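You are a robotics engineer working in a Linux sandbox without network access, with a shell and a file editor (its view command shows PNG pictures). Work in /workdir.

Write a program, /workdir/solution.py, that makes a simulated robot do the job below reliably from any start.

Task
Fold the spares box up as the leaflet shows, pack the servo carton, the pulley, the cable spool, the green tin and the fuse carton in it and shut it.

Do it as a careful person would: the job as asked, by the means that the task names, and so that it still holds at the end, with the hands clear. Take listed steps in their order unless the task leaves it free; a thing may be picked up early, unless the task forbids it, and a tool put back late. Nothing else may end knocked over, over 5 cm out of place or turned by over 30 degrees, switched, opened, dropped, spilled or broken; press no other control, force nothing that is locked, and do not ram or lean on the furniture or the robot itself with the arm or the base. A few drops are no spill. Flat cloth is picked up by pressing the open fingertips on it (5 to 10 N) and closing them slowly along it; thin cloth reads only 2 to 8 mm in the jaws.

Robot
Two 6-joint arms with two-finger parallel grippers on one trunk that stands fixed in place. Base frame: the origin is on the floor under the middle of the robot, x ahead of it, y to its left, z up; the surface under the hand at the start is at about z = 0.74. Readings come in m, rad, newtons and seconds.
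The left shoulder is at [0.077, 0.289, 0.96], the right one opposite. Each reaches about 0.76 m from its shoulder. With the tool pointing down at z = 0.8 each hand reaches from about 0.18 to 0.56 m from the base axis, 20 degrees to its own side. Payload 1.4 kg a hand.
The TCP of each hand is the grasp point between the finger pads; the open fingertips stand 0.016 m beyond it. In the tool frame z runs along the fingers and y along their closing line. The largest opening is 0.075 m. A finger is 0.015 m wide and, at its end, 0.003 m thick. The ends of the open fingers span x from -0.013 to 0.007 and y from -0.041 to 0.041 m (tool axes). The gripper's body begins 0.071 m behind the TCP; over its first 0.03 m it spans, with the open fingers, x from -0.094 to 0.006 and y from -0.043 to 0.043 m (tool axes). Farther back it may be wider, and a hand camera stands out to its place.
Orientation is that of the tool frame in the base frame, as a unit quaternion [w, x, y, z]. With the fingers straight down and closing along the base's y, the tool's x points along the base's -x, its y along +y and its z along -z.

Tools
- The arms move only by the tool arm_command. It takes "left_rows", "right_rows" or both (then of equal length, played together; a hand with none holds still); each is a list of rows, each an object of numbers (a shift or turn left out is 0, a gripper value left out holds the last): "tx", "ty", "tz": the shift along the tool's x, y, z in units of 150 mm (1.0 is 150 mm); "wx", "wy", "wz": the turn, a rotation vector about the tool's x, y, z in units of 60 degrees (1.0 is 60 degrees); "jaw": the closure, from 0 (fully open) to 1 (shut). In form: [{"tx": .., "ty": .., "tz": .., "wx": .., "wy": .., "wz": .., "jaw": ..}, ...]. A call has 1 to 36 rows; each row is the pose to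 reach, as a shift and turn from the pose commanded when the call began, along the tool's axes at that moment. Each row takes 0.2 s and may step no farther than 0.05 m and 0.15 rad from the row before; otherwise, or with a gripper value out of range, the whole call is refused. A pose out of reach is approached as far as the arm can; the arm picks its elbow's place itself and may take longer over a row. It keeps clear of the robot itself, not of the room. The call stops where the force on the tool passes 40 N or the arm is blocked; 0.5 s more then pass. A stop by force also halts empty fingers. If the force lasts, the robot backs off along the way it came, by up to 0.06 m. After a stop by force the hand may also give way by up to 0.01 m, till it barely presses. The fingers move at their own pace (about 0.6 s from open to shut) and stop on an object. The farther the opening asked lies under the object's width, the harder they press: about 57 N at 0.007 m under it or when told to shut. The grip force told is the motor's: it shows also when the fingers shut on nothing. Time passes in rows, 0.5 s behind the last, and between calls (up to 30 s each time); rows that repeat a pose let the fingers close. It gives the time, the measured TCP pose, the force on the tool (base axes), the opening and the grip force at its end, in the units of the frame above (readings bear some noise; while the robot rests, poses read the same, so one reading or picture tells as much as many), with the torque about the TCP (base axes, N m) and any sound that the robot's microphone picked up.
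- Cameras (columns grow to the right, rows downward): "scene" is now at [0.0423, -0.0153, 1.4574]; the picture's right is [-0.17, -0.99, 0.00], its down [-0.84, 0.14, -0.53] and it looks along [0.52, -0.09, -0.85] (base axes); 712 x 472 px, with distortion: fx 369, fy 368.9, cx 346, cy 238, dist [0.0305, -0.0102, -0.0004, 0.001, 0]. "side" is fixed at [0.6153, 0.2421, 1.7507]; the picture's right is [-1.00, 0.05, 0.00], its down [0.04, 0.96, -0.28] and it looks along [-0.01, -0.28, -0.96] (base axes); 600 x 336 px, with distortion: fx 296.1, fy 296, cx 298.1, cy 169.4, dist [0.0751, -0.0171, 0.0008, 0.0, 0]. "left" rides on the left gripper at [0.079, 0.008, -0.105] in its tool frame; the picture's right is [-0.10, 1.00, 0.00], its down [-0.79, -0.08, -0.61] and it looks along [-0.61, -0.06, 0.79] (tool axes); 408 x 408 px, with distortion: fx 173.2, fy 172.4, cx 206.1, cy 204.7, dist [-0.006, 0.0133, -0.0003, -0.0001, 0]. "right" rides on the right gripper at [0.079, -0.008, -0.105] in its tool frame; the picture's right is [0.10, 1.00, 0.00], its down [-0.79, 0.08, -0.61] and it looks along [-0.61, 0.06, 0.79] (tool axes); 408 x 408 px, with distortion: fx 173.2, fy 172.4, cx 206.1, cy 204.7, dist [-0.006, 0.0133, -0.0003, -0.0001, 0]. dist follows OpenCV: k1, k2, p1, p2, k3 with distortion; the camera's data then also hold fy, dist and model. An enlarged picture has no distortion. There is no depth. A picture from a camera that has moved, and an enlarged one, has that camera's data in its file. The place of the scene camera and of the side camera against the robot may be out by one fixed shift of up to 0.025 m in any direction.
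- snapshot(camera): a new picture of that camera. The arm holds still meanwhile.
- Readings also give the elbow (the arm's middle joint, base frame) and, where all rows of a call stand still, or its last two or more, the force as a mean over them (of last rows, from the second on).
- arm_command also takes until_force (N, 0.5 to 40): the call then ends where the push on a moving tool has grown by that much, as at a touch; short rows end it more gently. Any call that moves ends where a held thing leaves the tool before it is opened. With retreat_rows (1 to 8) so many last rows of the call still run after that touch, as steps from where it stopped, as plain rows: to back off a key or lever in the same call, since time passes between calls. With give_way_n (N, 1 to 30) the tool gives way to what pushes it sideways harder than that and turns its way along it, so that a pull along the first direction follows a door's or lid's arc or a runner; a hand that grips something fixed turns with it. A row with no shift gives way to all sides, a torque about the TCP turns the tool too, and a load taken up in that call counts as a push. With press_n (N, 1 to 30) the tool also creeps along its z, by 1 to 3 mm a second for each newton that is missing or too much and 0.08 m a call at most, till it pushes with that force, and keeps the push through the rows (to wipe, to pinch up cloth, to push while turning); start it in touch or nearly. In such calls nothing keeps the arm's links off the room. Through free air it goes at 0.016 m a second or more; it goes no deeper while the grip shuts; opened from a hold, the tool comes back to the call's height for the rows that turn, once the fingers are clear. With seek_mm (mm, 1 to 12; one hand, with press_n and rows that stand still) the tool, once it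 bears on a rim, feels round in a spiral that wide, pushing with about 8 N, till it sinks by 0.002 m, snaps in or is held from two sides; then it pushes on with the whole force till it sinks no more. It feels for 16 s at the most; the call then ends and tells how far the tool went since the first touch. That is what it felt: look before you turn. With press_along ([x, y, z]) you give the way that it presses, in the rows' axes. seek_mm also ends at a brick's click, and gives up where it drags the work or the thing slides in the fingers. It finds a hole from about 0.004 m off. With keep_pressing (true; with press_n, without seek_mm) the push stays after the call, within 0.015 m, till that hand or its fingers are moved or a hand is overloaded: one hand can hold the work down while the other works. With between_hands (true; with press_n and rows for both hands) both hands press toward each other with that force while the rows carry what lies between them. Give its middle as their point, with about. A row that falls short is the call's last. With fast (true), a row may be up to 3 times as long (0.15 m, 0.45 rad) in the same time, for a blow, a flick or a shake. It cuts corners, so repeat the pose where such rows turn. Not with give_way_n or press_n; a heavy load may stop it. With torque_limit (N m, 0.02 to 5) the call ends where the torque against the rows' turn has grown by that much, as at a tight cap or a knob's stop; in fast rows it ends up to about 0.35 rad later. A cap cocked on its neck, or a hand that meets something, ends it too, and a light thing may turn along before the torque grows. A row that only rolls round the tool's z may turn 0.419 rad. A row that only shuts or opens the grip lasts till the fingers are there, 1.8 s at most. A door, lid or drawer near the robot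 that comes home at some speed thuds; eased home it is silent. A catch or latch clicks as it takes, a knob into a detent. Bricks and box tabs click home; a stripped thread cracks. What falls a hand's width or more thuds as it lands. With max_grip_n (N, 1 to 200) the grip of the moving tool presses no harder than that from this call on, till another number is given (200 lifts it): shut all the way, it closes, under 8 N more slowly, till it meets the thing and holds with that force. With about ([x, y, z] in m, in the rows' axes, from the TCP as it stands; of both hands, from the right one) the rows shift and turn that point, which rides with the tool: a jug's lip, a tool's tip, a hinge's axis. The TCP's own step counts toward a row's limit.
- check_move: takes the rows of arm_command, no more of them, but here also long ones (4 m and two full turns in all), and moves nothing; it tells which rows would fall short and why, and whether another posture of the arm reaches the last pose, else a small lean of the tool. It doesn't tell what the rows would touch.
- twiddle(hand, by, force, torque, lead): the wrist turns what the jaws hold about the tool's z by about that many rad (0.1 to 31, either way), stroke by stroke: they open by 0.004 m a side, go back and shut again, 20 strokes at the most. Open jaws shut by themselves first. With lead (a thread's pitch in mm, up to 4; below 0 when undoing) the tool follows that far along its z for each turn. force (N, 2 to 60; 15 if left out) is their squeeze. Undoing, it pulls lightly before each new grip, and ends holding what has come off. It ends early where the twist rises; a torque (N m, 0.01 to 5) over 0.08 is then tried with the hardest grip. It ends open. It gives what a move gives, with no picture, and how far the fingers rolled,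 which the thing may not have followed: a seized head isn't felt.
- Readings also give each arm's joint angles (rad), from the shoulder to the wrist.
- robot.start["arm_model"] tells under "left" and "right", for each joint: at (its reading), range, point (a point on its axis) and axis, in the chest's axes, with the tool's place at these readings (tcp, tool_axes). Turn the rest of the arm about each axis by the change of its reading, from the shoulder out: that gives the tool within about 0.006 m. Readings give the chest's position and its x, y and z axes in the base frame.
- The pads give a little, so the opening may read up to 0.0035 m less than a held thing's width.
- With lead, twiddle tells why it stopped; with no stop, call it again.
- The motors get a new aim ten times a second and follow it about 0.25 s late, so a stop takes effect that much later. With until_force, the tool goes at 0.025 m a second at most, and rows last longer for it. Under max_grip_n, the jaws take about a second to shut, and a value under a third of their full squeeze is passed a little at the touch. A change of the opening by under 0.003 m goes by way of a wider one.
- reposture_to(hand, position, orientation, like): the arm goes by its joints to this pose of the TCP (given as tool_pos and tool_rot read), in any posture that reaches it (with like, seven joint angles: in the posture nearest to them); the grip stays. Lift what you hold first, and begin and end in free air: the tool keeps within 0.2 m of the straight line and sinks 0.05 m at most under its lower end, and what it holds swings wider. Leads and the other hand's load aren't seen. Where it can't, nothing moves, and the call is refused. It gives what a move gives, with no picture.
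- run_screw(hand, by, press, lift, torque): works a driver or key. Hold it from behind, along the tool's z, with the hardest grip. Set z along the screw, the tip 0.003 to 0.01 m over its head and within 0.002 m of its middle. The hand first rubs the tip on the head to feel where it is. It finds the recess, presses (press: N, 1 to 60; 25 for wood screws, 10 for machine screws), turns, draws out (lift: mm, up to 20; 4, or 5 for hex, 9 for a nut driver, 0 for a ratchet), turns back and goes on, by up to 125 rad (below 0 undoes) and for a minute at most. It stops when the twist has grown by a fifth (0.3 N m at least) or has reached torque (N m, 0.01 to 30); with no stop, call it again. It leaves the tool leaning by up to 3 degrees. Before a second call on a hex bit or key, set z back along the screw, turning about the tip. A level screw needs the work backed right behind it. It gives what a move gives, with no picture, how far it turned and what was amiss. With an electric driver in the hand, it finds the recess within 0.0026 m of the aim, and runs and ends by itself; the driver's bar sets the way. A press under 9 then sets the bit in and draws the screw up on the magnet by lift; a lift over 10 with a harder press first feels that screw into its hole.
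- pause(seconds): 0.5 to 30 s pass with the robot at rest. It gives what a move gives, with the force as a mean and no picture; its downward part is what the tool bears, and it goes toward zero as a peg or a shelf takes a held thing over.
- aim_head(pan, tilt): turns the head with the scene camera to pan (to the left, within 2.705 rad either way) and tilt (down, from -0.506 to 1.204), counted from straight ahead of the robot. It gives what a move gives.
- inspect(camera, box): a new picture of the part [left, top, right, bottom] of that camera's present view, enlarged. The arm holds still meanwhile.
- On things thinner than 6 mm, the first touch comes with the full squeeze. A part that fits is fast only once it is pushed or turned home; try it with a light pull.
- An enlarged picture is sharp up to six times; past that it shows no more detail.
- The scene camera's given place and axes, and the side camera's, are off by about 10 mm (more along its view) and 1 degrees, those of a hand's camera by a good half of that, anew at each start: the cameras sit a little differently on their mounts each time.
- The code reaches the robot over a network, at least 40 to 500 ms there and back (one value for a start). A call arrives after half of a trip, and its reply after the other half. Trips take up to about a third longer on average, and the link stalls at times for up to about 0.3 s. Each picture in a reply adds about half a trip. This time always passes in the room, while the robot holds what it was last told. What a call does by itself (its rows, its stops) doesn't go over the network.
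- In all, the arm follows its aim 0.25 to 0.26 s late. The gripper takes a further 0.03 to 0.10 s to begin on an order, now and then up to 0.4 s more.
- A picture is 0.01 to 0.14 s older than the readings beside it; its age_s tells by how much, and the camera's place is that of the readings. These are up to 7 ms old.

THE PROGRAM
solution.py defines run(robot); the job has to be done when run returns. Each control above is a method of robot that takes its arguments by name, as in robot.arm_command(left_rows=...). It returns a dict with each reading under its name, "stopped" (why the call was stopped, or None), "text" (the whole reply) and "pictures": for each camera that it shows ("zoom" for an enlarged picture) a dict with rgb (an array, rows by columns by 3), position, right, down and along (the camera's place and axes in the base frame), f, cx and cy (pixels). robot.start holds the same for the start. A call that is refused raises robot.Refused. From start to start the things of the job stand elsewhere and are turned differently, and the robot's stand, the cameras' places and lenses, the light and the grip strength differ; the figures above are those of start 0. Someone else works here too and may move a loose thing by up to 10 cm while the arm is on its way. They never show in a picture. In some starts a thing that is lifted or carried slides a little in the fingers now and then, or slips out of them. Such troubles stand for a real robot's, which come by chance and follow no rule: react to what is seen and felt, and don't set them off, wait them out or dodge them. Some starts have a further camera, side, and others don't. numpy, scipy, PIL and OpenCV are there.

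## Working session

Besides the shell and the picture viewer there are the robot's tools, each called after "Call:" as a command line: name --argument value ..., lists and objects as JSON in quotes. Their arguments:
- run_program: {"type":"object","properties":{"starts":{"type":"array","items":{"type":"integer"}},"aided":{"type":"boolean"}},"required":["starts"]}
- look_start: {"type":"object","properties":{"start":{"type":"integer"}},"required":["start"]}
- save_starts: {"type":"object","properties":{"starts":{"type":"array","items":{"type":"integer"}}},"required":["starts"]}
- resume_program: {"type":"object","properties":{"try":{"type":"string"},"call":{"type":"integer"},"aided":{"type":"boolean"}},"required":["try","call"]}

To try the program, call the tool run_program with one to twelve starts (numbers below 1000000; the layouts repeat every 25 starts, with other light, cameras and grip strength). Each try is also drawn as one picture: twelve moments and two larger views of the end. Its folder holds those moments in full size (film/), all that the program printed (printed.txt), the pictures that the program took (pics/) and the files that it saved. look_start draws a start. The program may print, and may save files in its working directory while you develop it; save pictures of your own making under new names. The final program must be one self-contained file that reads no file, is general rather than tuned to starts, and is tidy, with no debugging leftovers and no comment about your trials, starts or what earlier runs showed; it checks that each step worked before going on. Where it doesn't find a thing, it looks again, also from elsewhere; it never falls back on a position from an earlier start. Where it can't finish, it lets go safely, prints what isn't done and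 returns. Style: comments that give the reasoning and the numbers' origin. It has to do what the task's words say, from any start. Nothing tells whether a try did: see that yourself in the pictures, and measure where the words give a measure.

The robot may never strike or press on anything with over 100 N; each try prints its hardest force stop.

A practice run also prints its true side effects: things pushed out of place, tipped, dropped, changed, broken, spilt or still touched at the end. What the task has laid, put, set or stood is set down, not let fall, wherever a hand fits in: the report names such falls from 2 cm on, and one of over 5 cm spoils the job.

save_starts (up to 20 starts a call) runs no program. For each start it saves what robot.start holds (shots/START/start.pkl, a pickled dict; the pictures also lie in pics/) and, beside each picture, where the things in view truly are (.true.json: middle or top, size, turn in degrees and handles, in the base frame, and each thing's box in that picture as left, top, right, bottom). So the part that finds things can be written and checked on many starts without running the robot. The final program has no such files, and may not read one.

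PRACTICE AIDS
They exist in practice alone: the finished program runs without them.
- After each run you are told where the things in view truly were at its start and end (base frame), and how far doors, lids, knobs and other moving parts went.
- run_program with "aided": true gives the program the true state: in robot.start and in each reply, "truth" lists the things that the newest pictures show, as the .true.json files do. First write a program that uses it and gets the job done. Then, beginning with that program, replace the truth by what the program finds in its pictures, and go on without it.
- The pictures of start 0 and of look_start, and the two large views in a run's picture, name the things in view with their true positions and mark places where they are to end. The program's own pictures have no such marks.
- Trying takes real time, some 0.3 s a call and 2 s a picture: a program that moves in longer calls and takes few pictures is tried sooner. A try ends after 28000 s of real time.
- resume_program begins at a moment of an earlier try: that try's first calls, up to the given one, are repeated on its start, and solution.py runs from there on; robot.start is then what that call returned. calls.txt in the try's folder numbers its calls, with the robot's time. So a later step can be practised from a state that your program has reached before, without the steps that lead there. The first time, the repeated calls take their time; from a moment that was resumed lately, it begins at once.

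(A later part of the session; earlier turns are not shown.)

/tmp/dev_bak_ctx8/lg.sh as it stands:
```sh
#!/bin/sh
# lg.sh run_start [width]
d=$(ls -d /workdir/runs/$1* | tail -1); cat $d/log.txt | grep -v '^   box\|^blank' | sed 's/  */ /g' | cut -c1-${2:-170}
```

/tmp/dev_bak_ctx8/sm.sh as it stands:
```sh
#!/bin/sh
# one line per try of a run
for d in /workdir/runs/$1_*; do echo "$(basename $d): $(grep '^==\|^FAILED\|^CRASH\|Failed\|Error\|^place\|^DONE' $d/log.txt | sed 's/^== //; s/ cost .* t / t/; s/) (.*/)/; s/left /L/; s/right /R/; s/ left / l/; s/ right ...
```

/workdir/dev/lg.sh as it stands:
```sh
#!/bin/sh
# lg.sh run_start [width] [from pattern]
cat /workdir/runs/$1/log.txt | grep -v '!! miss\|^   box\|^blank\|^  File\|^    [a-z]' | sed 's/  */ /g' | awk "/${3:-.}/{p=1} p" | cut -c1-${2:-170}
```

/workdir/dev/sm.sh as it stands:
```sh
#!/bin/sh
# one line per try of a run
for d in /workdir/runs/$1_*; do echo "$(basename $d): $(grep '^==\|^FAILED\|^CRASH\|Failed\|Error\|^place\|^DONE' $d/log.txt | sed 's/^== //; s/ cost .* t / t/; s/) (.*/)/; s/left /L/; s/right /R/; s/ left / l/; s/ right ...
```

Call:
run_program --starts '[123,48,118,43,119,107]' --aided true

```text
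start 123: the program ran to its end; ended at 1609 s after 655 calls; force stops 0; side effects: none; picture: runs/077_start123/film.png
truly, at the start (base frame, m): spares box middle [0.245, -0.237, 0.741], turned -137.0 degrees; servo carton middle [0.552, -0.017, 0.757], turned 151.0 degrees; spares box inside top [0.246, -0.239, 0.743], turned -137.0 degrees; pulley middle [0.467, 0.036, 0.756], turned 151.0 degrees; cable spool middle [0.602, 0.069, 0.756], turned 151.0 degrees; green tin middle [0.526, 0.141, 0.756], turned 151.0 degrees; fuse carton middle [0.639, 0.155, 0.755], turned 151.0 degrees; spares box left side middle [0.343, -0.146, 0.741], turned to 0.0 degrees (shut 90.0, open 0.0); spares box left front ear middle [0.274, -0.072, 0.741], turned to -0.0 degrees (shut 90.0, open 0.0); spares box front wall middle [0.177, -0.164, 0.741], turned to -0.0 degrees (shut 90.0, open 0.0); spares box left back ear middle [0.41, -0.219, 0.741], turned to 0.0 degrees (shut 90.0, open 0.0); spares box wall top middle [0.16, -0.145, 0.741], turned to -0.0 degrees (shut 90.0, open 0.0); spares box back wall middle [0.312, -0.31, 0.741], turned to -0.0 degrees (shut 90.0, open 0.0); spares box inner wall middle [0.142, -0.127, 0.741], turned to 0.0 degrees (shut 90.0, open 0.0); spares box right side middle [0.146, -0.328, 0.741], turned to 0.0 degrees (shut 90.0, open 0.0); spares box left lid wing middle [0.469, -0.297, 0.741], turned to 0.0 degrees (shut 90.0, open 0.0)
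truly, at the end (base frame, m): spares box middle [0.335, -0.174, 0.741], turned -178.0 degrees; servo carton middle [0.298, -0.206, 0.756], turned -119.0 degrees; spares box inside top [0.335, -0.176, 0.743], turned -178.0 degrees; pulley middle [0.372, -0.208, 0.755], turned 49.0 degrees; cable spool middle [0.268, -0.143, 0.755], turned -88.0 degrees; green tin middle [0.338, -0.144, 0.755], turned 41.0 degrees; fuse carton middle [0.398, -0.141, 0.754], turned 106.0 degrees; spares box right back ear middle [0.251, -0.25, 0.764], turned to 89.4 degrees (shut 90.0, open 0.0); spares box back wall middle [0.338, -0.252, 0.764], turned to 87.4 degrees (shut 90.0, open 0.0); box leaflet middle [0.562, -0.551, 0.873], turned -135.0 degrees; spares box right lid wing middle [0.23, -0.183, 0.766], turned to 95.5 degrees (shut 90.0, open 0.0); spares box left back ear middle [0.423, -0.245, 0.763], turned to 89.4 degrees (shut 90.0, open 0.0); spares box lid middle [0.335, -0.181, 0.783], turned to 95.2 degrees (shut 90.0, open 0.0); spares box right side middle [0.223, -0.178, 0.764], turned to 89.8 degrees (shut 90.0, open 0.0); yellow duster middle [0.04, -0.677, 0.756]; wash dish middle [0.044, -0.679, 0.753], turned -135.0 degrees
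truly, parts that move: spares box left side turns from 90 (shut) to 0 (open) degrees: 0 at the start, 0 to 138.5 on the way, 91 at the end; spares box left front ear turns from 90 (shut) to 0 (open) degrees: -0 at the start, -8.5 to 143.6 on the way, 89.6 at the end; spares box front wall turns from 90 (shut) to 0 (open) degrees: -0 at the start, -0.2 to 91.8 on the way, 89.4 at the end; spares box left back ear turns from 90 (shut) to 0 (open) degrees: 0 at the start, -8.4 to 156.6 on the way, 89.4 at the end; spares box wall top turns from 90 (shut) to 0 (open) degrees: -0 at the start, -0 to 97.8 on the way, 85.4 at the end; spares box back wall turns from 90 (shut) to 0 (open) degrees: -0 at the start, -0.2 to 90.6 on the way, 87.4 at the end; spares box inner wall turns from 90 (shut) to 0 (open) degrees: 0 at the start, -0.8 to 109.1 on the way, 93.7 at the end; spares box right side turns from 90 (shut) to 0 (open) degrees: 0 at the start, 0 to 137.5 on the way, 89.8 at the end
Trying again, since no hand can get at the lid.

start 48: the program ran to its end; ended at 1903 s after 824 calls; force stops 3, the hardest at 40 N; side effects: wash dish1 was pushed out of place; picture: runs/077_start48/film.png
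truly, at the start (base frame, m): spares box middle [0.245, -0.237, 0.741], turned -137.0 degrees; servo carton middle [0.552, -0.017, 0.757], turned 151.0 degrees; spares box inside top [0.246, -0.239, 0.743], turned -137.0 degrees; pulley middle [0.467, 0.036, 0.756], turned 151.0 degrees; cable spool middle [0.602, 0.069, 0.756], turned 151.0 degrees; green tin middle [0.526, 0.141, 0.756], turned 151.0 degrees; fuse carton middle [0.639, 0.155, 0.755], turned 151.0 degrees; spares box left side middle [0.343, -0.146, 0.741], turned to 0.0 degrees (shut 90.0, open 0.0); spares box left front ear middle [0.274, -0.072, 0.741], turned to -0.0 degrees (shut 90.0, open 0.0); spares box front wall middle [0.177, -0.164, 0.741], turned to -0.0 degrees (shut 90.0, open 0.0); spares box left back ear middle [0.41, -0.219, 0.741], turned to 0.0 degrees (shut 90.0, open 0.0); spares box wall top middle [0.16, -0.145, 0.741], turned to -0.0 degrees (shut 90.0, open 0.0); spares box back wall middle [0.312, -0.31, 0.741], turned to -0.0 degrees (shut 90.0, open 0.0); spares box inner wall middle [0.142, -0.127, 0.741], turned to 0.0 degrees (shut 90.0, open 0.0); spares box left lid wing middle [0.469, -0.297, 0.741], turned to 0.0 degrees (shut 90.0, open 0.0); spares box right side middle [0.146, -0.328, 0.741], turned to 0.0 degrees (shut 90.0, open 0.0)
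truly, at the end (base frame, m): spares box middle [0.361, -0.168, 0.741], turned -178.0 degrees; servo carton middle [0.324, -0.201, 0.756], turned 166.0 degrees; spares box inside top [0.361, -0.169, 0.743], turned -178.0 degrees; pulley middle [0.399, -0.2, 0.755], turned 151.0 degrees; cable spool middle [0.294, -0.133, 0.755], turned -109.0 degrees; green tin middle [0.362, -0.137, 0.755], turned 156.0 degrees; fuse carton middle [0.424, -0.134, 0.754], turned 107.0 degrees; spares box right back ear middle [0.277, -0.244, 0.764], turned to 89.4 degrees (shut 90.0, open 0.0); spares box back wall middle [0.363, -0.245, 0.764], turned to 87.4 degrees (shut 90.0, open 0.0); box leaflet middle [0.562, -0.551, 0.873], turned -135.0 degrees; spares box right lid wing middle [0.255, -0.176, 0.766], turned to 93.5 degrees (shut 90.0, open 0.0); spares box right side middle [0.249, -0.171, 0.764], turned to 89.7 degrees (shut 90.0, open 0.0); spares box lid middle [0.361, -0.175, 0.783], turned to 95.2 degrees (shut 90.0, open 0.0); spares box left back ear middle [0.449, -0.238, 0.764], turned to 89.4 degrees (shut 90.0, open 0.0); yellow duster middle [0.003, -0.719, 0.756]; wash dish middle [0.001, -0.726, 0.753], turned -130.0 degrees
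truly, parts that move: spares box left side turns from 90 (shut) to 0 (open) degrees: 0 at the start, 0 to 137.9 on the way, 89.9 at the end; spares box left front ear turns from 90 (shut) to 0 (open) degrees: -0 at the start, -7.2 to 145.5 on the way, 89.6 at the end; spares box front wall turns from 90 (shut) to 0 (open) degrees: -0 at the start, -2.4 to 91.9 on the way, 89.3 at the end; spares box left back ear turns from 90 (shut) to 0 (open) degrees: 0 at the start, -7.2 to 155.5 on the way, 89.4 at the end; spares box wall top turns from 90 (shut) to 0 (open) degrees: -0 at the start, -0 to 98.3 on the way, 88 at the end; spares box back wall turns from 90 (shut) to 0 (open) degrees: -0 at the start, -0.6 to 90.6 on the way, 87.4 at the end; spares box inner wall turns from 90 (shut) to 0 (open) degrees: 0 at the start, -2.9 to 104.7 on the way, 91 at the end; spares box left lid wing turns from 90 (shut) to 0 (open) degrees: 0 at the start, 0 to 162.8 on the way, 96.3 at the end
Trying again, since the top would not fold.
Trying again, since no hand can get at the lid.

start 118: the program ran to its end; ended at 2079 s after 921 calls; force stops 0; side effects: none; picture: runs/077_start118/film.png
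truly, at the start (base frame, m): spares box middle [0.395, -0.195, 0.741], turned -89.0 degrees; servo carton middle [0.52, 0.086, 0.757], turned 168.0 degrees; spares box inside top [0.397, -0.195, 0.743], turned -89.0 degrees; pulley middle [0.423, 0.112, 0.756], turned 168.0 degrees; cable spool middle [0.543, 0.183, 0.756], turned 168.0 degrees; green tin middle [0.448, 0.229, 0.756], turned 168.0 degrees; fuse carton middle [0.552, 0.276, 0.755], turned 168.0 degrees; spares tray middle [0.493, 0.189, 0.746], turned 168.0 degrees; spares box left front ear middle [0.292, -0.063, 0.741], turned to -0.0 degrees (shut 90.0, open 0.0); spares box wall top middle [0.27, -0.197, 0.741], turned to -0.0 degrees (shut 90.0, open 0.0); spares box inner wall middle [0.245, -0.197, 0.741], turned to 0.0 degrees (shut 90.0, open 0.0); spares box front wall middle [0.296, -0.197, 0.741], turned to -0.0 degrees (shut 90.0, open 0.0); spares box left side middle [0.394, -0.061, 0.741], turned to 0.0 degrees (shut 90.0, open 0.0); spares box left back ear middle [0.492, -0.06, 0.741], turned to 0.0 degrees (shut 90.0, open 0.0); spares box right front ear middle [0.295, -0.331, 0.741], turned to -0.0 degrees (shut 90.0, open 0.0); spares box back wall middle [0.495, -0.194, 0.741], turned to -0.0 degrees (shut 90.0, open 0.0)
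truly, at the end (base frame, m): spares box middle [0.635, -0.079, 0.741], turned -175.0 degrees; servo carton middle [0.595, -0.117, 0.756], turned 37.0 degrees; spares box inside top [0.635, -0.081, 0.743], turned -175.0 degrees; pulley middle [0.705, -0.029, 0.755], turned 139.0 degrees; cable spool middle [0.563, -0.061, 0.755], turned -111.0 degrees; green tin middle [0.633, -0.055, 0.755], turned 142.0 degrees; fuse carton middle [0.682, -0.063, 0.754], turned 136.0 degrees; spares tray middle [0.496, 0.187, 0.746], turned 169.0 degrees; yellow duster middle [0.508, -0.65, 0.756]; wash dish middle [0.511, -0.649, 0.753], turned -90.0 degrees
truly, parts that move: spares box left front ear turns from 90 (shut) to 0 (open) degrees: -0 at the start, -4.8 to 142.9 on the way, 89.6 at the end; spares box wall top turns from 90 (shut) to 0 (open) degrees: -0 at the start, -0 to 97.2 on the way, 82.5 at the end; spares box inner wall turns from 90 (shut) to 0 (open) degrees: 0 at the start, -1 to 110 on the way, 96.5 at the end; spares box front wall turns from 90 (shut) to 0 (open) degrees: -0 at the start, -0.2 to 93.4 on the way, 89.4 at the end; spares box left side turns from 90 (shut) to 0 (open) degrees: 0 at the start, 0 to 136.8 on the way, 89.6 at the end; spares box left back ear turns from 90 (shut) to 0 (open) degrees: 0 at the start, -4.8 to 153.2 on the way, 89.3 at the end; spares box right front ear turns from 90 (shut) to 0 (open) degrees: -0 at the start, -3.2 to 137.8 on the way, 89.6 at the end; spares box back wall turns from 90 (shut) to 0 (open) degrees: -0 at the start, -0.7 to 90.6 on the way, 86.6 at the end
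Trying again, since the back wall would not stay bent.
Trying again, since the servo carton slipped out of the fingers.
Trying again, since the pulley could not be set down in the box.
Trying again, since the pulley is not where it was.
Trying again, since the lid does not stay shut.
Trying again, since the lid does not stay shut.
Trying again, since the lid does not stay shut.
Trying again, since the lid does not stay shut.
Trying again, since the lid does not stay shut.
Trying again, since the box does not look as it should.
Trying again, since the box does not look as it should.

start 43: the program ran to its end; ended at 1368 s after 595 calls; force stops 0; side effects: none; picture: runs/077_start43/film.png
truly, at the start (base frame, m): spares box middle [0.395, -0.195, 0.741], turned -89.0 degrees; servo carton middle [0.52, 0.086, 0.757], turned 168.0 degrees; spares box inside top [0.397, -0.195, 0.743], turned -89.0 degrees; pulley middle [0.423, 0.112, 0.756], turned 168.0 degrees; cable spool middle [0.543, 0.183, 0.756], turned 168.0 degrees; green tin middle [0.448, 0.229, 0.756], turned 168.0 degrees; fuse carton middle [0.553, 0.276, 0.755], turned 168.0 degrees; spares box front wall middle [0.296, -0.197, 0.741], turned to -0.0 degrees (shut 90.0, open 0.0); spares box left front ear middle [0.292, -0.063, 0.741], turned to -0.0 degrees (shut 90.0, open 0.0); spares box wall top middle [0.27, -0.197, 0.741], turned to -0.0 degrees (shut 90.0, open 0.0); spares box inner wall middle [0.245, -0.197, 0.741], turned to 0.0 degrees (shut 90.0, open 0.0); spares box left side middle [0.394, -0.061, 0.741], turned to 0.0 degrees (shut 90.0, open 0.0); spares tray middle [0.493, 0.189, 0.746], turned 168.0 degrees; spares box back wall middle [0.495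, -0.194, 0.741], turned to -0.0 degrees (shut 90.0, open 0.0); spares box left back ear middle [0.492, -0.06, 0.741], turned to 0.0 degrees (shut 90.0, open 0.0); spares box right front ear middle [0.295, -0.331, 0.741], turned to -0.0 degrees (shut 90.0, open 0.0)
truly, at the end (base frame, m): spares box middle [0.323, -0.054, 0.741], turned -178.0 degrees; servo carton middle [0.289, -0.084, 0.756], turned 33.0 degrees; spares box inside top [0.323, -0.056, 0.743], turned -178.0 degrees; pulley middle [0.364, -0.084, 0.755], turned -100.0 degrees; cable spool middle [0.259, -0.024, 0.755], turned -116.0 degrees; green tin middle [0.325, -0.026, 0.755], turned 177.0 degrees; fuse carton middle [0.39, -0.022, 0.754], turned 137.0 degrees; spares box wall top middle [0.32, 0.019, 0.787], turned to 86.0 degrees (shut 90.0, open 0.0); spares box right front ear middle [0.237, 0.016, 0.764], turned to 89.6 degrees (shut 90.0, open 0.0); spares box front wall middle [0.32, 0.022, 0.764], turned to 89.4 degrees (shut 90.0, open 0.0); spares tray middle [0.494, 0.189, 0.746], turned 168.0 degrees; spares box inner wall middle [0.321, 0.015, 0.765], turned to 93.0 degrees (shut 90.0, open 0.0); spares box lid flap middle [0.321, 0.011, 0.762], turned to 84.4 degrees (shut 90.0, open 0.0); spares box left front ear middle [0.403, 0.022, 0.764], turned to 89.6 degrees (shut 90.0, open 0.0); yellow duster middle [0.507, -0.651, 0.756]; wash dish middle [0.511, -0.649, 0.753], turned -90.0 degrees
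truly, parts that move: spares box front wall turns from 90 (shut) to 0 (open) degrees: -0 at the start, -0.2 to 93.1 on the way, 89.4 at the end; spares box left front ear turns from 90 (shut) to 0 (open) degrees: -0 at the start, -5.6 to 145 on the way, 89.6 at the end; spares box wall top turns from 90 (shut) to 0 (open) degrees: -0 at the start, -0 to 97.3 on the way, 86 at the end; spares box inner wall turns from 90 (shut) to 0 (open) degrees: 0 at the start, -0.7 to 109.8 on the way, 93 at the end; spares box left side turns from 90 (shut) to 0 (open) degrees: 0 at the start, 0 to 137.1 on the way, 90 at the end; spares box back wall turns from 90 (shut) to 0 (open) degrees: -0 at the start, -1.2 to 90.6 on the way, 87.4 at the end; spares box left back ear turns from 90 (shut) to 0 (open) degrees: 0 at the start, -5.6 to 154.7 on the way, 89.4 at the end; spares box right front ear turns from 90 (shut) to 0 (open) degrees: -0 at the start, -2.1 to 137.3 on the way, 89.6 at the end

start 119: the program ran to its end; ended at 1655 s after 596 calls; force stops 2, the hardest at 40 N; side effects: none; picture: runs/077_start119/film.png
truly, at the start (base frame, m): spares box middle [0.32, -0.228, 0.741], turned -123.0 degrees; servo carton middle [0.458, -0.008, 0.757], turned 67.0 degrees; spares box inside top [0.322, -0.229, 0.743], turned -123.0 degrees; pulley middle [0.501, 0.082, 0.756], turned 67.0 degrees; cable spool middle [0.549, -0.049, 0.756], turned 67.0 degrees; green tin middle [0.612, 0.035, 0.756], turned 67.0 degrees; fuse carton middle [0.638, -0.076, 0.755], turned 67.0 degrees; spares box left side middle [0.394, -0.116, 0.741], turned to 0.0 degrees (shut 90.0, open 0.0); spares box front wall middle [0.237, -0.174, 0.741],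 turned to -0.0 degrees (shut 90.0, open 0.0); spares box back wall middle [0.404, -0.282, 0.741], turned to -0.0 degrees (shut 90.0, open 0.0); spares box left back ear middle [0.476, -0.17, 0.741], turned to 0.0 degrees (shut 90.0, open 0.0); spares box left front ear middle [0.308, -0.06, 0.741], turned to -0.0 degrees (shut 90.0, open 0.0); spares box wall top middle [0.216, -0.159, 0.741], turned to -0.0 degrees (shut 90.0, open 0.0); spares box inner wall middle [0.194, -0.146, 0.741], turned to 0.0 degrees (shut 90.0, open 0.0); spares box right side middle [0.247, -0.34, 0.741], turned to 0.0 degrees (shut 90.0, open 0.0); spares box lid middle [0.482, -0.334, 0.741], turned to 0.0 degrees (shut 90.0, open 0.0)
truly, at the end (base frame, m): spares box middle [0.361, -0.187, 0.741], turned -124.0 degrees; servo carton middle [0.458, -0.008, 0.757], turned 67.0 degrees; spares box inside top [0.362, -0.188, 0.743], turned -124.0 degrees; pulley middle [0.501, 0.082, 0.756], turned 67.0 degrees; cable spool middle [0.549, -0.049, 0.756], turned 67.0 degrees; green tin middle [0.612, 0.035, 0.756], turned 67.0 degrees; fuse carton middle [0.638, -0.076, 0.755], turned 67.0 degrees; spares box right side middle [0.295, -0.284, 0.763], turned to 75.7 degrees (shut 90.0, open 0.0); spares box right back ear middle [0.369, -0.304, 0.77], turned to 93.2 degrees (shut 90.0, open 0.0); spares box right front ear middle [0.245, -0.218, 0.77], turned to 78.5 degrees (shut 90.0, open 0.0); spares box right lid wing middle [0.454, -0.399, 0.742], turned to 0.1 degrees (shut 90.0, open 0.0); yellow duster middle [0.04, -0.677, 0.756]; wash dish middle [0.044, -0.679, 0.753], turned -135.0 degrees; spares box back wall middle [0.443, -0.242, 0.742], turned to 0.1 degrees (shut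 90.0, open 0.0); spares box left front ear middle [0.34, -0.063, 0.769], turned to 62.3 degrees (shut 90.0, open 0.0); spares box inner wall middle [0.252, -0.114, 0.774], turned to 0.4 degrees (shut 90.0, open 0.0)
truly, parts that move: spares box left side turns from 90 (shut) to 0 (open) degrees: 0 at the start, 0 to 137.6 on the way, 78.3 at the end; spares box front wall turns from 90 (shut) to 0 (open) degrees: -0 at the start, -0.2 to 21.4 on the way, 7.1 at the end; spares box back wall turns from 90 (shut) to 0 (open) degrees: -0 at the start, -0.9 to 0.4 on the way, 0.1 at the end; spares box left back ear turns from 90 (shut) to 0 (open) degrees: 0 at the start, -6.6 to 154 on the way, 89.8 at the end; spares box left front ear turns from 90 (shut) to 0 (open) degrees: -0 at the start, -6.6 to 143.6 on the way, 62.3 at the end; spares box wall top turns from 90 (shut) to 0 (open) degrees: -0 at the start, -0.1 to 109.2 on the way, 63.5 at the end; spares box inner wall turns from 90 (shut) to 0 (open) degrees: 0 at the start, -0.6 to 11.4 on the way, 0.4 at the end; spares box right side turns from 90 (shut) to 0 (open) degrees: 0 at the start, 0 to 136.7 on the way, 75.7 at the end
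Trying again, since the front wall would not stay up.
Trying again, since the front wall would not stay up.
Trying again, since the front wall would not stay up.
Trying again, since the front wall would not stay up.
Trying again, since the front wall would not stay up.
Trying again, since the front wall would not stay up.
Trying again, since the front wall would not stay up.

start 107: the program ran to its end; ended at 1489 s after 638 calls; force stops 0; side effects: none; picture: runs/077_start107/film.png
truly, at the start (base frame, m): spares box middle [0.327, -0.118, 0.741], turned -152.0 degrees; servo carton middle [0.69, 0.172, 0.757], turned -39.0 degrees; spares box inside top [0.328, -0.119, 0.743], turned -152.0 degrees; pulley middle [0.764, 0.105, 0.756], turned -39.0 degrees; cable spool middle [0.625, 0.096, 0.756], turned -39.0 degrees; green tin middle [0.688, 0.012, 0.756], turned -39.0 degrees; fuse carton middle [0.574, 0.018, 0.755], turned -39.0 degrees; spares box inner wall middle [0.257, 0.015, 0.741], turned to -0.0 degrees (shut 90.0, open 0.0); spares box left front ear middle [0.398, 0.035, 0.741], turned to -0.0 degrees (shut 90.0, open 0.0); spares box wall top middle [0.269, -0.007, 0.741], turned to -0.0 degrees (shut 90.0, open 0.0); spares box back wall middle [0.374, -0.206, 0.741], turned to -0.0 degrees (shut 90.0, open 0.0); spares box front wall middle [0.281, -0.03, 0.741], turned to -0.0 degrees (shut 90.0, open 0.0); spares box right side middle [0.209, -0.18, 0.741], turned to 0.0 degrees (shut 90.0, open 0.0); spares box right back ear middle [0.255, -0.268, 0.741], turned to 0.0 degrees (shut 90.0, open 0.0); spares box right front ear middle [0.161, -0.09, 0.741], turned to -0.0 degrees (shut 90.0, open 0.0);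 spares box left side middle [0.446, -0.055, 0.741], turned to 0.0 degrees (shut 90.0, open 0.0)
truly, at the end (base frame, m): spares box middle [0.362, -0.16, 0.741], turned -176.0 degrees; servo carton middle [0.326, -0.191, 0.756], turned -177.0 degrees; spares box inside top [0.362, -0.161, 0.743], turned -176.0 degrees; pulley middle [0.402, -0.189, 0.755], turned -90.0 degrees; cable spool middle [0.293, -0.137, 0.755], turned 61.0 degrees; green tin middle [0.361, -0.13, 0.755], turned -110.0 degrees; fuse carton middle [0.424, -0.129, 0.754], turned 93.0 degrees; yellow duster middle [0.111, -0.607, 0.756]; wash dish middle [0.114, -0.608, 0.753], turned -135.0 degrees; spares box right back ear middle [0.28, -0.239, 0.764], turned to 89.4 degrees (shut 90.0, open 0.0); spares box back wall middle [0.367, -0.237, 0.764], turned to 87.4 degrees (shut 90.0, open 0.0); spares box right lid wing middle [0.257, -0.171, 0.766], turned to 95.9 degrees (shut 90.0, open 0.0); red cloth middle [0.271, -0.765, 0.754]; spares box right side middle [0.25, -0.167, 0.764], turned to 89.8 degrees (shut 90.0, open 0.0); wash dish middle [0.271, -0.765, 0.753], turned -135.0 degrees; spares box lid middle [0.362, -0.167, 0.783], turned to 95.2 degrees (shut 90.0, open 0.0)
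truly, parts that move: spares box inner wall turns from 90 (shut) to 0 (open) degrees: -0 at the start, -0.6 to 109.5 on the way, 87.7 at the end; spares box left front ear turns from 90 (shut) to 0 (open) degrees: -0 at the start, -9 to 141.2 on the way, 89.6 at the end; spares box wall top turns from 90 (shut) to 0 (open) degrees: -0 at the start, -0 to 98 on the way, 91.4 at the end; spares box back wall turns from 90 (shut) to 0 (open) degrees: -0 at the start, -0.3 to 90.6 on the way, 87.4 at the end; spares box front wall turns from 90 (shut) to 0 (open) degrees: -0 at the start, -0.1 to 92.9 on the way, 89.4 at the end; spares box right side turns from 90 (shut) to 0 (open) degrees: 0 at the start, 0 to 137.3 on the way, 89.8 at the end; spares box right back ear turns from 90 (shut) to 0 (open) degrees: 0 at the start, -6 to 160.8 on the way, 89.4 at the end; spares box right front ear turns from 90 (shut) to 0 (open) degrees: -0 at the start, -6 to 135 on the way, 89.6 at the end
```

```bash
cd /workdir/dev; ./sm.sh 077 50; ./lg.sh 077_start119 150 '^== top' | head -70
```

```text
077_start107: Lside R7 t73|place (400 -140 -140)|Rside r21 t212|Rback ear r20 t316|Lfront ear l18 t361|Lback ear R15 t398|place (400 -220 160)|Rfront ear L19 t470|top R16 t503|place (360 -100 -160)|front L1 t587|back R16 t693|VARIANT 27|floor R25 t727|Rwing r21 t739|floor R25 t824|flap R20 t839|floor R25 t920|place (440 -100 140)|Lwing R21 t966|floor L24 t1056|place (360 -180 -180)|draw R16 (-145 39) 0|fuse carton R9 t1173|cable spool R11 t1208|pulley L15 t1240|servo carton L16 t1274|green tin L19 t1305|draw R13 (145 -35) 3|lid R23 t1389|DONE|
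077_start118: Lside R23 t71|Rside r24 t183|Rback ear r16 t294|place (360 -220 140)|Rfront ear L20 t391|Lback ear R15 t424|place (400 -300 40)|Lfront ear R19 t500|top R19 t536|place (360 -140 -120)|front L13 t628|place (320 -180 -160)|back R23 t760|FAILED the back wall would not stay bent |back R22 t790|VARIANT 30|Rwing r24 t826|flap R22 t925|place (400 -100 160)|Lwing R20 t1012|floor R25 t1095|place (320 -60 -180)|cable spool L17 t1147|servo carton L16 t1180|FAILED the servo carton slipped out of the fingers|servo carton L14 t1229|fuse carton L18 t1263|green tin L15 t1288|pulley L20 t1314|FAILED the pulley could not be set down in the box|place (320 -60 -180)|pulley L23 t1421|FAILED the pulley is not where it was |draw L23 (-20 -80) 6|lid R16 t1520|FAILED the lid does not stay shut l=86 lf=90 box (|place (360 -100 -180)|lid R18 t1641|FAILED the lid does not stay shut box (380 -54 741|lid R16 t1694|FAILED the lid does not stay shut box (385 -45 741|place (400 -100 160)|lid R18 t1776|FAILED the lid does not stay shut box (418 -56 741|place (400 -100 160)|lid R13 t1853|FAILED the lid does not stay shut box (421 -47 741|place (400 -140 40)|FAILED the box does not look as it should box (572|place (400 -140 -180)|FAILED the box does not look as it should rs=92|place (360 -60 160)|FAILED the box does not look as it should |draw L18 (-30 -55) 4|CRASH Traceback (most recent call last):|    raise Failed('the box does not look as it shou|<run_path>.Failed: the box does not look as it sho|
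077_start119: Lside R21 t88|place (400 -300 140)|Rside r24 t244|place (360 -300 140)|Rfront ear L18 t388|place (320 -180 -140)|Lback ear R13 t426|place (400 -260 60)|Lfront ear R15 t513|place (320 -180 -120)|Rback ear r20 t589|place (360 -260 160)|top R22 t664|place (320 -180 -140)|front L4 t745|FAILED the front wall would not stay up |place (360 -180 -120)|front L6 t881|FAILED the front wall would not stay up |place (360 -180 -120)|front L7 t986|FAILED the front wall would not stay up |place (360 -180 -120)|front L5 t1096|FAILED the front wall would not stay up |place (360 -180 -120)|front L0 t1206|FAILED the front wall would not stay up |place (400 -220 160)|front L5 t1317|FAILED the front wall would not stay up |place (360 -180 -120)|front L5 t1426|FAILED the front wall would not stay up |place (360 -180 -120)|front L9 t1536|FAILED the front wall would not stay up |CRASH Traceback (most recent call last):|    raise Failed('the front wall would not stay up|<run_path>.Failed: the front wall would not stay u|
077_start123: Lside R3 t82|place (400 -260 140)|Rside r19 t231|Rfront ear L14 t343|place (360 -180 -140)|Rback ear r15 t423|place (320 -220 -180)|Lfront ear l15 t505|Lback ear R15 t542|top R15 t580|place (320 -220 120)|front L13 t662|place (440 -180 160)|back R19 t801|VARIANT 29|floor R25 t832|flap R20 t846|floor R24 t935|Rwing r15 t952|floor R24 t1042|place (480 -260 120)|Lwing R21 t1075|floor R23 t1165|place (320 -180 -180)|draw R24 (-52 -30) 0|fuse carton L13 t1248|cable spool R16 t1282|green tin L21 t1322|servo carton R24 t1361|pulley R23 t1396|draw R24 (45 25) 0|FAILED no hand can get at the lid |lid R15 t1501|DONE|
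077_start43: Lside R23 t73|Rside r24 t172|Rback ear r15 t283|place (360 -220 140)|Rfront ear L20 t383|Lback ear R17 t416|place (400 -260 40)|Lfront ear R19 t493|top R24 t528|place (360 -100 -120)|front L19 t619|place (320 -180 -160)|back R23 t752|VARIANT 28|Rwing r24 t793|flap R22 t891|place (400 -100 160)|Lwing R20 t972|floor R25 t1060|place (320 -60 -180)|cable spool L16 t1111|servo carton L15 t1142|fuse carton L19 t1170|green tin L17 t1194|pulley L22 t1222|lid R14 t1272|DONE|
077_start48: Lside R4 t76|place (400 -300 140)|Rside r20 t217|place (360 -260 140)|Rfront ear L20 t342|place (360 -180 -140)|Rback ear r15 t410|place (360 -260 160)|Lback ear R15 t489|place (320 -220 -180)|Lfront ear l11 t554|place (360 -260 140)|top R17 t618|FAILED the top would not fold |place (360 -300 140)|top R16 t919|place (320 -220 120)|front L8 t993|place (440 -180 160)|back R19 t1126|VARIANT 31|floor R25 t1154|flap R21 t1166|floor R25 t1230|Rwing r14 t1245|floor R25 t1356|place (440 -180 140)|Lwing R20 t1385|floor R24 t1473|place (320 -180 -180)|draw L18 (-58 16) 0|fuse carton L15 t1550|cable spool R16 t1583|green tin L23 t1625|servo carton R24 t1655|pulley R24 t1690|draw L22 (55 -10) 1|FAILED no hand can get at the lid |place (360 -180 -180)|lid R19 t1804|DONE|
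== top right 22 cost 0.0 [] t 664
 fit right 578 0.97 ls82(1) rs78(2) lbe90(1) t1(5) i-3(6)
 rest 1 ls=82
246 stroke 63 at(-3 -127 17) lag(3 -2 6) w50.2 F(0 -7 18) wt=12 box (351 -269 742 160 0) 
247 held at(-3 -126 17) lag(3 -3 7) w50.2 F(-0 -6 18) 
 fit right 570 0.96 ls81(1) rs77(2) lbe90(1) t11(5) i-1(6)
 rest 11 box (349 -274 742 160 0)
253 stroke 61 at(-2 -126 18) lag(2 -1 5) w50.9 F(-1 -8 10) iw=11 wt=49 box (348 -277 742 160 0) 
254 held at(-3 -126 18) lag(3 -1 5) w50.5 F(1 -6 18) 
 fit right 580 0.97 ls82(1) rs71(2) lbe90(1) t21(5) i2(5)
 rest 23 iw=-0 wt=23 box (346 -282 742 161 0)
saved top after call 257
place (320 -180 -140) (6 13 4 21 10) evals 22 cost 947
 fit right 472 0.96 ls81(0) rs74(1) rfe78(1) t22(4) i0(4)
262 holds at(-111 -1 24) lag(-0 1 -2) w2.0 F(-0 -0 0) ls=90 
263 slid 8/8 at(4 -179 26) lag(0 -1 -4) w2.0 F(-0 1 2) box (317 -187 742 -141 0) 
 fit right 380 0.84 ls82(0) rs73(2) rfe76(1) t22(4) i-0(5)
== front left 4 cost 5.0 [(0.0, 0), (np.float64(3.1), 0)] t 745
 fit right 923 0.92 ls83(0) rs74(0) lfe77(0) rbe92(1) t22(3) i2(4)
270 holds at(-1 34 5) lag(1 1 -2) w0.0 F(-1 -0 17) ls=82 
 fit left 550 0.96 ls81(0) lbe90(3) t23(4) i1(4)
277 lift at(-68 -44 69) lag(3 -13 2) w29.8 F(-1 -2 0) iw=4 fw=7 wt=75 box (319 -188 741 -142 0) 
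 fit left 439 0.94 ls81(1) lbe89(2) t36(6) i7(6) f8(1)
280 lifted at(-58 -167 98) lag(-3 3 9) w9.7 F(0 -3 -0) iw=1 wt=45 
285 lift at(-69 -33 65) lag(4 -24 6) w29.6 F(-0 -1 0) ls=79 iw=4 wt=75 
 fit left 315 0.93 ls78(1) lbe90(2) t52(6) i13(5) f14(2)
288 lifted at(-63 -157 94) lag(-0 -5 13) w9.1 F(0 0 0) lfe=63 
293 lift at(-71 -45 63) lag(6 -12 8) w30.2 F(1 2 -1) lfe=79 
 fit left 461 0.94 ls81(1) lbe89(3) t44(6) i4(6) f7(1)
296 lifted at(-64 -166 90) lag(0 6 16) w10.3 F(0 2 -0) iw=1 lfe=63 ls=81 wt=49 
FAILED the front wall would not stay up 
 fit right 653 0.99 ls81(1) rs73(1) rfe81(4) lbe87(2) lfe68(3) rbe91(1) t47(7) i7(8)
 fit right 651 0.99 ls81(1) rs73(1) rfe77(4) lbe87(2) lfe65(3) rbe91(1) t47(4) i6(5)
place (360 -180 -120) (6 0 -inf 15 -inf) evals 28 cost 5055
 fit right 724 0.94 ls80(0) rs75(1) lfe58(2) rbe93(1)
312 holds at(-111 29 24) lag(-0 1 -2) w2.4 F(-1 -0 1) ls=90 
313 slid 4/4 at(-146 5 24) lag(-2 -2 -2) w2.5 F(0 1 1) box (355 -186 742 -122 0) 
 fit right 746 0.96 ls81(0) rs75(1) lfe58(2) rbe93(1)
== front left 6 cost 5.0 [(1.5, 0), (np.float64(1.0), 0)] t 881
 fit right 711 0.94 ls82(1) rs73(0) lbe89(1) lfe64(1) t48(4) i8(4) f4(1)
320 holds at(41 34 5) lag(-1 1 -1) w0.0 F(0 -1 19) ls=82 
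 fit left 522 0.94 ls81(1) lbe89(3) t45(4) i2(4) f7(1)
327 lift at(-61 -40 71) lag(-4 -17 -0) w30.1 F(0 -1 -1) lfe=79 ls=79 
 fit left 434 0.91 ls78(1) rfe80(1) lbe89(2) lfe62(3) t45(6) i3(6) f8(1)
330 lifted at(-64 -161 99) lag(-1 0 8) w10.4 F(-0 1 0) lfe=68 
335 lift at(-70 -30 66) lag(5 -27 5) w30.0 F(0 -1 0) lfe=79 
 fit left 509 0.92 ls80(1) rfe79(1) lbe87(2) t46(6) i2(6) f7(1)
338 lifted at(-70 -157 92) lag(7 -5 15) w9.6 F(-0 1 0) lfe=62 
343 lift at(-57 -63 58) lag(-8 6 13) w29.8 F(0 -3 0) lfe=79 iw=9 fw=21 wt=107 rfe=82 box (358 -186 741 -123 0) 
 fit left 249 0.85 ls78(1) rfe80(1) lbe87(3) lfe60(3) t48(6) i9(6) f12(2)
346 lifted at(-56 -168 91) lag(-5 4 16) w10.2 F(-1 1 0) iw=1 wt=63 rfe=79 fw=9 
FAILED the front wall would not stay up 
 fit right 634 1.0 ls79(1) rs74(1) rfe79(2) lbe87(2) lfe76(3) rbe91(1) t51(7) i12(8)
 fit right 634 1.0 ls79(1) rs74(1) rfe79(2) lbe87(2) lfe79(3) rbe91(1) t51(4) i12(5)
place (360 -180 -120) (2 0 -inf 15 -inf) evals 30 cost 0
== front left 7 cost 1.9 [(1.5, 0), (np.float64(0.9), 0)] t 986
 fit right 774 0.93 ls79(1) rs73(0) lbe89(1) lfe80(1) t54(4) i11(4) f9(1)
360 holds at(41 37 5) lag(-1 -2 -0) w0.0 F(1 -1 17) 
 fit left 286 0.89 ls78(1) lbe89(3) t54(4) i6(4) f10(1)
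367 lift at(-64 -35 70) lag(-1 -22 0) w30.2 F(-0 -1 1) 
 fit left 336 0.9 ls77(1) lbe89(2) t56(6) i4(5) f8(2)
370 lifted at(-69 -162 98) lag(3 2 8) w9.7 F(-0 2 -0) lfe=64 
375 lift at(-63 -29 67) lag(-2 -28 3) w30.8 F(-0 0 -0) lfe=79 fw=7 
 fit left 405 0.95 ls76(1) lbe90(2) t61(6) i-1(5) f8(1)
378 lifted at(-66 -155 94) lag(1 -6 12) w9.5 F(2 1 -1) lfe=62 
383 lift at(-65 -37 64) lag(0 -20 6) w29.5 F(-1 -1 0) lfe=79 ls=76 
 fit left 331 0.92 ls75(1) lbe90(2) t61(2) f7(1)
386 lifted at(-68 -162 92) lag(4 1 14) w9.3 F(0 1 -0) lfe=62 
FAILED the front wall would not stay up 
 fit right 632 1.0 ls75(1) rs74(1) rfe78(2) lbe87(1) lfe65(2) rbe91(1) t63(5)
```

View /workdir/runs/077_start48/film.png

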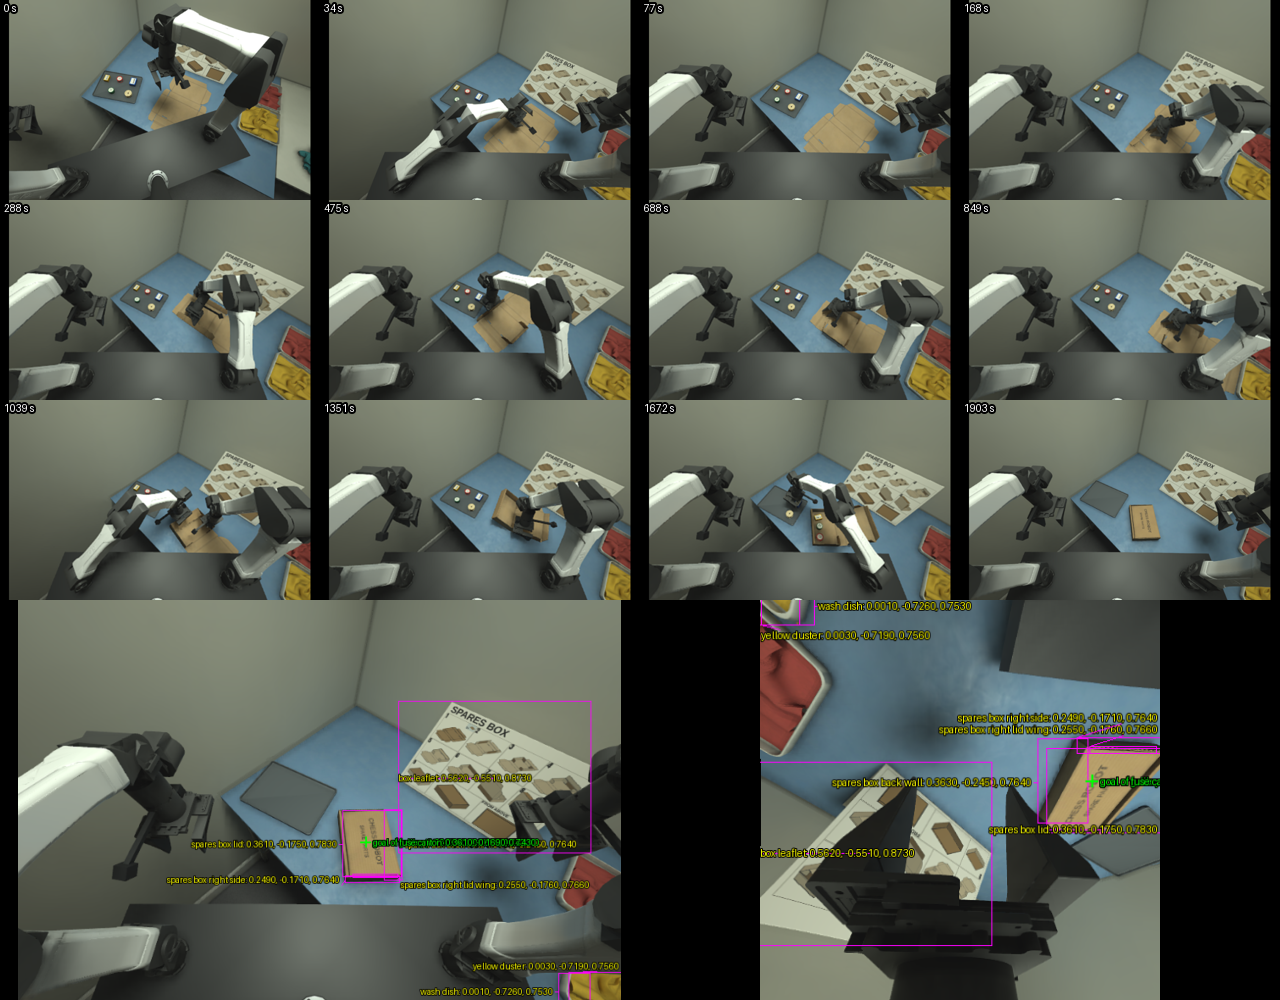

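```bash
cd /workdir/dev; ./lg.sh 077_start48 130 '^== top' | grep -v ' held ' | head -62
```

```text
== top right 17 cost 0.0 [] t 618
 fit right 519 0.98 ls82(1) lbe89(1) t-2(5) i2(5)
 rest 2 ls=82
232 stroke 63 at(-5 -135 25) lag(0 0 0) w52.1 F(-1 -0 0) wt=11 box (364 -255 742 142 0) stopped in row 10 (right hand): the arm wa
 fit right 537 0.97 ls82(1) lbe89(1) t10(4) i-1(5)
 rest 10 box (363 -258 742 142 0)
238 stroke 61 at(-0 -115 11) lag(0 -13 12) w43.2 F(1 -9 18) wt=9 box (360 -263 742 142 0) 
 fit right 532 0.97 ls82(1) lbe89(1) t9(4) i-3(5)
 rest 9 box (356 -270 742 142 0)
245 stroke 62 at(-0 -113 12) lag(0 -14 12) w42.9 F(-1 -6 18) box (352 -276 742 142 0) 
 fit right 552 0.97 ls82(1) lbe89(1) t8(4) i-2(5)
 rest 8 box (348 -282 742 142 0)
252 stroke 62 at(-1 -115 13) lag(1 -13 10) w46.7 F(0 -7 17) box (346 -286 742 141 0) 
 fit right 527 0.97 ls82(1) lbe89(1) t8(4) i-2(5)
 rest 8 box (342 -292 742 142 0)
259 stroke 62 at(-0 -115 13) lag(0 -13 10) w48.2 F(1 -8 16) box (339 -296 742 141 0) 
 fit right 529 0.97 ls82(1) lbe89(1) t10(4) i-4(5)
 rest 10 box (335 -303 742 141 0)
266 stroke 61 at(-1 -112 13) lag(1 -16 11) w45.1 F(1 -7 18) box (334 -305 742 141 0) 
 fit right 534 0.97 ls82(1) lbe88(1) t10(4) i-4(5)
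 rest 10 box (331 -310 741 141 0)
273 stroke 61 at(0 -111 12) lag(-0 -16 11) w43.3 F(0 -6 17) box (326 -318 741 141 0) 
 fit right 526 0.97 ls82(1) lbe88(1) t10(4) i-4(5)
 rest 10 box (323 -323 741 141 0)
280 stroke 61 at(-1 -110 13) lag(1 -17 11) w44.1 F(-1 -6 16) box (316 -331 741 141 0) 
 fit right 524 0.97 ls82(1) lbe89(1) t9(4) i-3(5)
 rest 9 box (314 -335 742 141 0)
287 stroke 62 at(-1 -110 13) lag(1 -17 10) w44.4 F(-3 -6 16) box (306 -345 741 141 0) 
 fit right 519 0.97 ls82(1) lbe89(1) t10(4) i-4(5)
 rest 10 box (304 -349 741 141 0)
294 stroke 61 at(-1 -109 13) lag(1 -18 10) w44.1 F(-0 -7 15) box (297 -356 742 140 0) 
 fit right 541 0.97 ls82(1) lbe88(1) t9(4) i-3(5)
 rest 9 box (295 -358 741 140 0)
301 stroke 62 at(-3 -111 15) lag(3 -17 8) w48.0 F(-1 -3 14) box (287 -367 742 139 0) 
 fit right 543 0.97 ls82(1) lbe88(1) t7(4) i-1(5)
 rest 7 
308 stroke 62 at(-2 -109 14) lag(2 -19 9) w44.8 F(-1 -6 14) box (276 -381 741 139 0) 
 fit right 517 0.97 ls82(1) lbe88(1) t8(4) i-2(5)
 rest 8 
315 stroke 62 at(-2 -106 15) lag(2 -21 9) w44.8 F(-1 -5 14) box (267 -392 742 139 0) 
 fit right 530 0.96 ls82(1) lbe88(1) t7(4) i-1(5)
 rest 7 
322 stroke 62 at(-3 -106 15) lag(3 -22 9) w46.3 F(-1 -6 14) box (257 -405 741 139 0) 
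 fit right 540 0.97 ls82(1) lbe88(1) t7(4) i-1(5)
FAILED the top would not fold 
 fit right 413 0.96 ls81(1) rs74(1) lfe81(2) f3(6)
 fit right 413 0.96 ls81(1) rs74(1) lfe81(2) f4(5)
place (360 -300 140) (16 -inf 19) evals 31 cost 6571
 fit right 403 0.89 ls81(0) rs74(1) rfe76(1) t8(3) f0(1)
341 holds at(-111 0 23) lag(-0 -0 -1) w2.5 F(-0 0 0) ls=90 
342 slid 8/8 at(-121 -158 22) lag(-0 -2 -0) w2.5 F(1 1 -0) box (365 -295 742 141 0) 
 fit right 427 0.92 ls81(0) rs74(1) rfe76(1) t7(2) f1(1)
== top right 16 cost 0.0 [] t 919
 fit right 510 0.98 ls82(1) lbe88(1) t12(6) f-1(1) i-6(6)
 rest 12 ls=82
350 stroke 61 at(-4 -122 14) lag(4 -5 9) w50.8 F(-0 -6 16) iw=12 wt=43 box (362 -300 742 141 0) 
 fit right 491 0.97 ls82(1) lbe89(2) t20(6) f-1(1) i-3(6)
 rest 20 box (358 -304 742 142 0)
357 stroke 57 at(-6 -126 15) lag(6 3 7) w46.4 F(-1 -5 12) iw=10 wt=53 box (355 -309 742 141 0) 
 fit right 489 0.99 ls82(1) lbe89(2) t26(6) f-1(1) i-1(6)
 rest 26 iw=-0 wt=27 box (348 -315 742 142 0)
saved top after call 361
```

```bash
cd /workdir/dev; ./lg.sh 077_start118 150 '^== servo' | head -90
```

```text
== servo carton left 16 cost 4.5 [] t 1180
 spy servo carton (520 71 167) 0.84
488 at servo carton at(-199 -134 9) lag(-0 -0 1) w56.9 F(-1 -0 1) 
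489 gripped at(-199 -135 9) lag(0 1 1) w41.5 F(0 -0 0) 
490 lifted at(-195 -137 41) lag(-4 4 11) w41.5 F(-0 -0 -1) 
FAILED the servo carton slipped out of the fingers 
 fit right 658 0.97 rbe84(3) b36(1) rw93(1) f61(1) lw94(1) f1(0)
 fit right 659 0.97 rbe85(3) b36(1) rw93(1) f62(1) lw94(1)
 tray (495 175 167)
 spy servo carton (494 57 150) 0.71
 spy pulley (421 100 0) 0.91
 spy green tin (450 216 0) 0.89
 spy fuse carton (556 260 167) 0.99
saved things after call 506
== servo carton left 14 cost 4.5 [] t 1229
 spy servo carton (490 132 149) 0.91
 spy servo carton (491 132 148) 0.85
515 at servo carton at(-170 -194 10) lag(0 -0 0) w74.9 F(0 1 0) 
516 gripped at(-170 -195 9) lag(0 -0 0) w41.7 F(0 -0 0) 
517 lifted at(-165 -196 43) lag(-5 2 9) w41.7 F(-0 0 -1) 
 fit left 218 0.97
522 down at(38 34 8) lag(1 -0 -3) w41.7 F(0 -0 3) 
524 packed servo carton(44 31 16 -149 0) at(39 32 61) lag(-1 1 6) w51.5 F(0 -0 -1) 
saved servo_carton after call 524
== fuse carton left 18 cost 0.7 [] t 1263
 spy fuse carton (556 263 167) 0.74
529 at fuse carton at(-245 -331 10) lag(1 0 -1) w75.2 F(1 0 2) 
530 gripped at(-245 -332 10) lag(1 2 -2) w45.4 F(1 0 1) 
531 lifted at(-242 -333 42) lag(-2 3 9) w45.4 F(-1 -0 0) 
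 fit left 719 0.98 b33(2) lw94(0)
536 down at(-69 -28 8) lag(1 -2 -3) w45.4 F(-0 -1 1) 
538 packed fuse carton(-63 -27 14 -45 0) at(-67 -32 58) lag(-1 1 8) w56.4 F(-1 1 -1) 
saved fuse_carton after call 538
== green tin left 15 cost 4.9 [] t 1288
 spy green tin (452 215 0) 0.91
543 at green tin at(-126 -278 9) lag(-0 1 -0) w74.7 F(0 0 1) 
544 gripped at(-127 -278 9) lag(1 1 -0) w37.9 F(0 0 1) 
545 lifted at(-123 -278 44) lag(-3 1 7) w37.9 F(-0 -0 -1) 
 fit left 491 0.9 rbe88(5) lbe91(5) b36(2)
550 down at(-2 -25 7) lag(0 -3 -2) w37.9 F(0 -0 3) 
552 packed green tin(-3 -27 15 -45 0) at(-1 -29 60) lag(-1 0 6) w48.8 F(-0 0 -0) box (330 -54 741 -178 0) 
saved green_tin after call 552
== pulley left 20 cost 0.7 [] t 1314
 spy pulley (422 99 0) 0.91
557 at pulley at(-97 -165 9) lag(-1 0 -1) w75.0 F(-1 -0 1) 
558 gripped at(-98 -166 8) lag(-0 1 1) w45.8 F(-0 0 1) 
559 lifted at(-94 -167 43) lag(-4 3 8) w45.4 F(-0 -0 -0) 
 fit left 280 0.69 b35(3)
566 down at(-38 35 27) lag(1 -1 -22) w45.4 F(1 -1 9) 
 fit left 262 0.91 b35(2) lw92(4)
574 down at(-37 35 27) lag(0 -1 -22) w45.4 F(1 -1 9) 
 fit left 269 0.85 b36(2) lw93(3)
579 down at(-37 34 27) lag(0 -0 -22) w45.4 F(-0 -1 8) 
 !! astray 586 left (5 35 -9) (-2 -5 1)
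588 down at(-101 -156 48) lag(0 -7 -42) w45.4 F(7 5 24) box (361 24 742 -157 0) 
FAILED the pulley could not be set down in the box 
 fit right 599 0.91 rbe86(3) lbe89(3) b32(1) rw91(1) f62(1) lw92(1) f2(0)
 fit right 594 0.97 rbe85(3) lbe88(4) b34(1) rw91(1) f63(1) lw93(1)
 tray (520 260 161)
 spy pulley (418 89 0) 0.83
place (320 -60 -180) (24 22) evals 2 cost 191073646
pull (0 0 0) (24)
 fit left 293 0.96 b37(2) rw90(3)
609 holds at(-112 -30 23) lag(0 -0 -1) w2.1 F(1 -0 0) box (337 47 741 -172 0) 
610 slid 10/10 at(-89 70 22) lag(-2 1 -0) w2.1 F(1 -2 -0) box (325 -43 742 -178 0) 
 fit left 210 0.77 rbe88(4) b34(2) rw91(4)
saved things after call 613
== pulley left 23 cost 0.7 [] t 1421
 spy pulley (344 -22 0) 0.4
FAILED the pulley is not where it was 
 fit right 669 0.96 rbe87(4) b35(1) rw93(1) f62(1) lw95(1) f0(0)
 fit right 659 0.97 rbe87(5) b35(1) rw93(1) f62(1) lw95(1)
 tray (520 255 161)
 spy pulley (492 414 0) 0.04
 spy pulley (170 -159 0) 0.0
 spy pulley (661 367 0) 0.0
 spy pulley (492 417 0) 0.06
 spy pulley (391 -9 0) 0.92
saved things after call 637
 fit left 741 0.99 lbe85(3) b32(1) lw92(1)
count 260 []
saved count after call 640
 tray (515 255 161)
== draw left 23 (-20 -80) 6
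648 rim at(-169 -161 8) lag(0 -1 -1) w3.6 F(0 -0 3) 
650 drawn at(-165 -82 7) lag(1 3 -1) w3.6 F(1 -2 4) 
 tray (495 180 167)
saved tray after call 654
== lid right 16 cost 1.8 [(np.float64(0.9), 0)] t 1520
shut (0 -9 5) (-0 -5 -9) (7 -7 -3) (-2 2 -10) {'back': 35, 'lid': 0, 'flap': 62}
```

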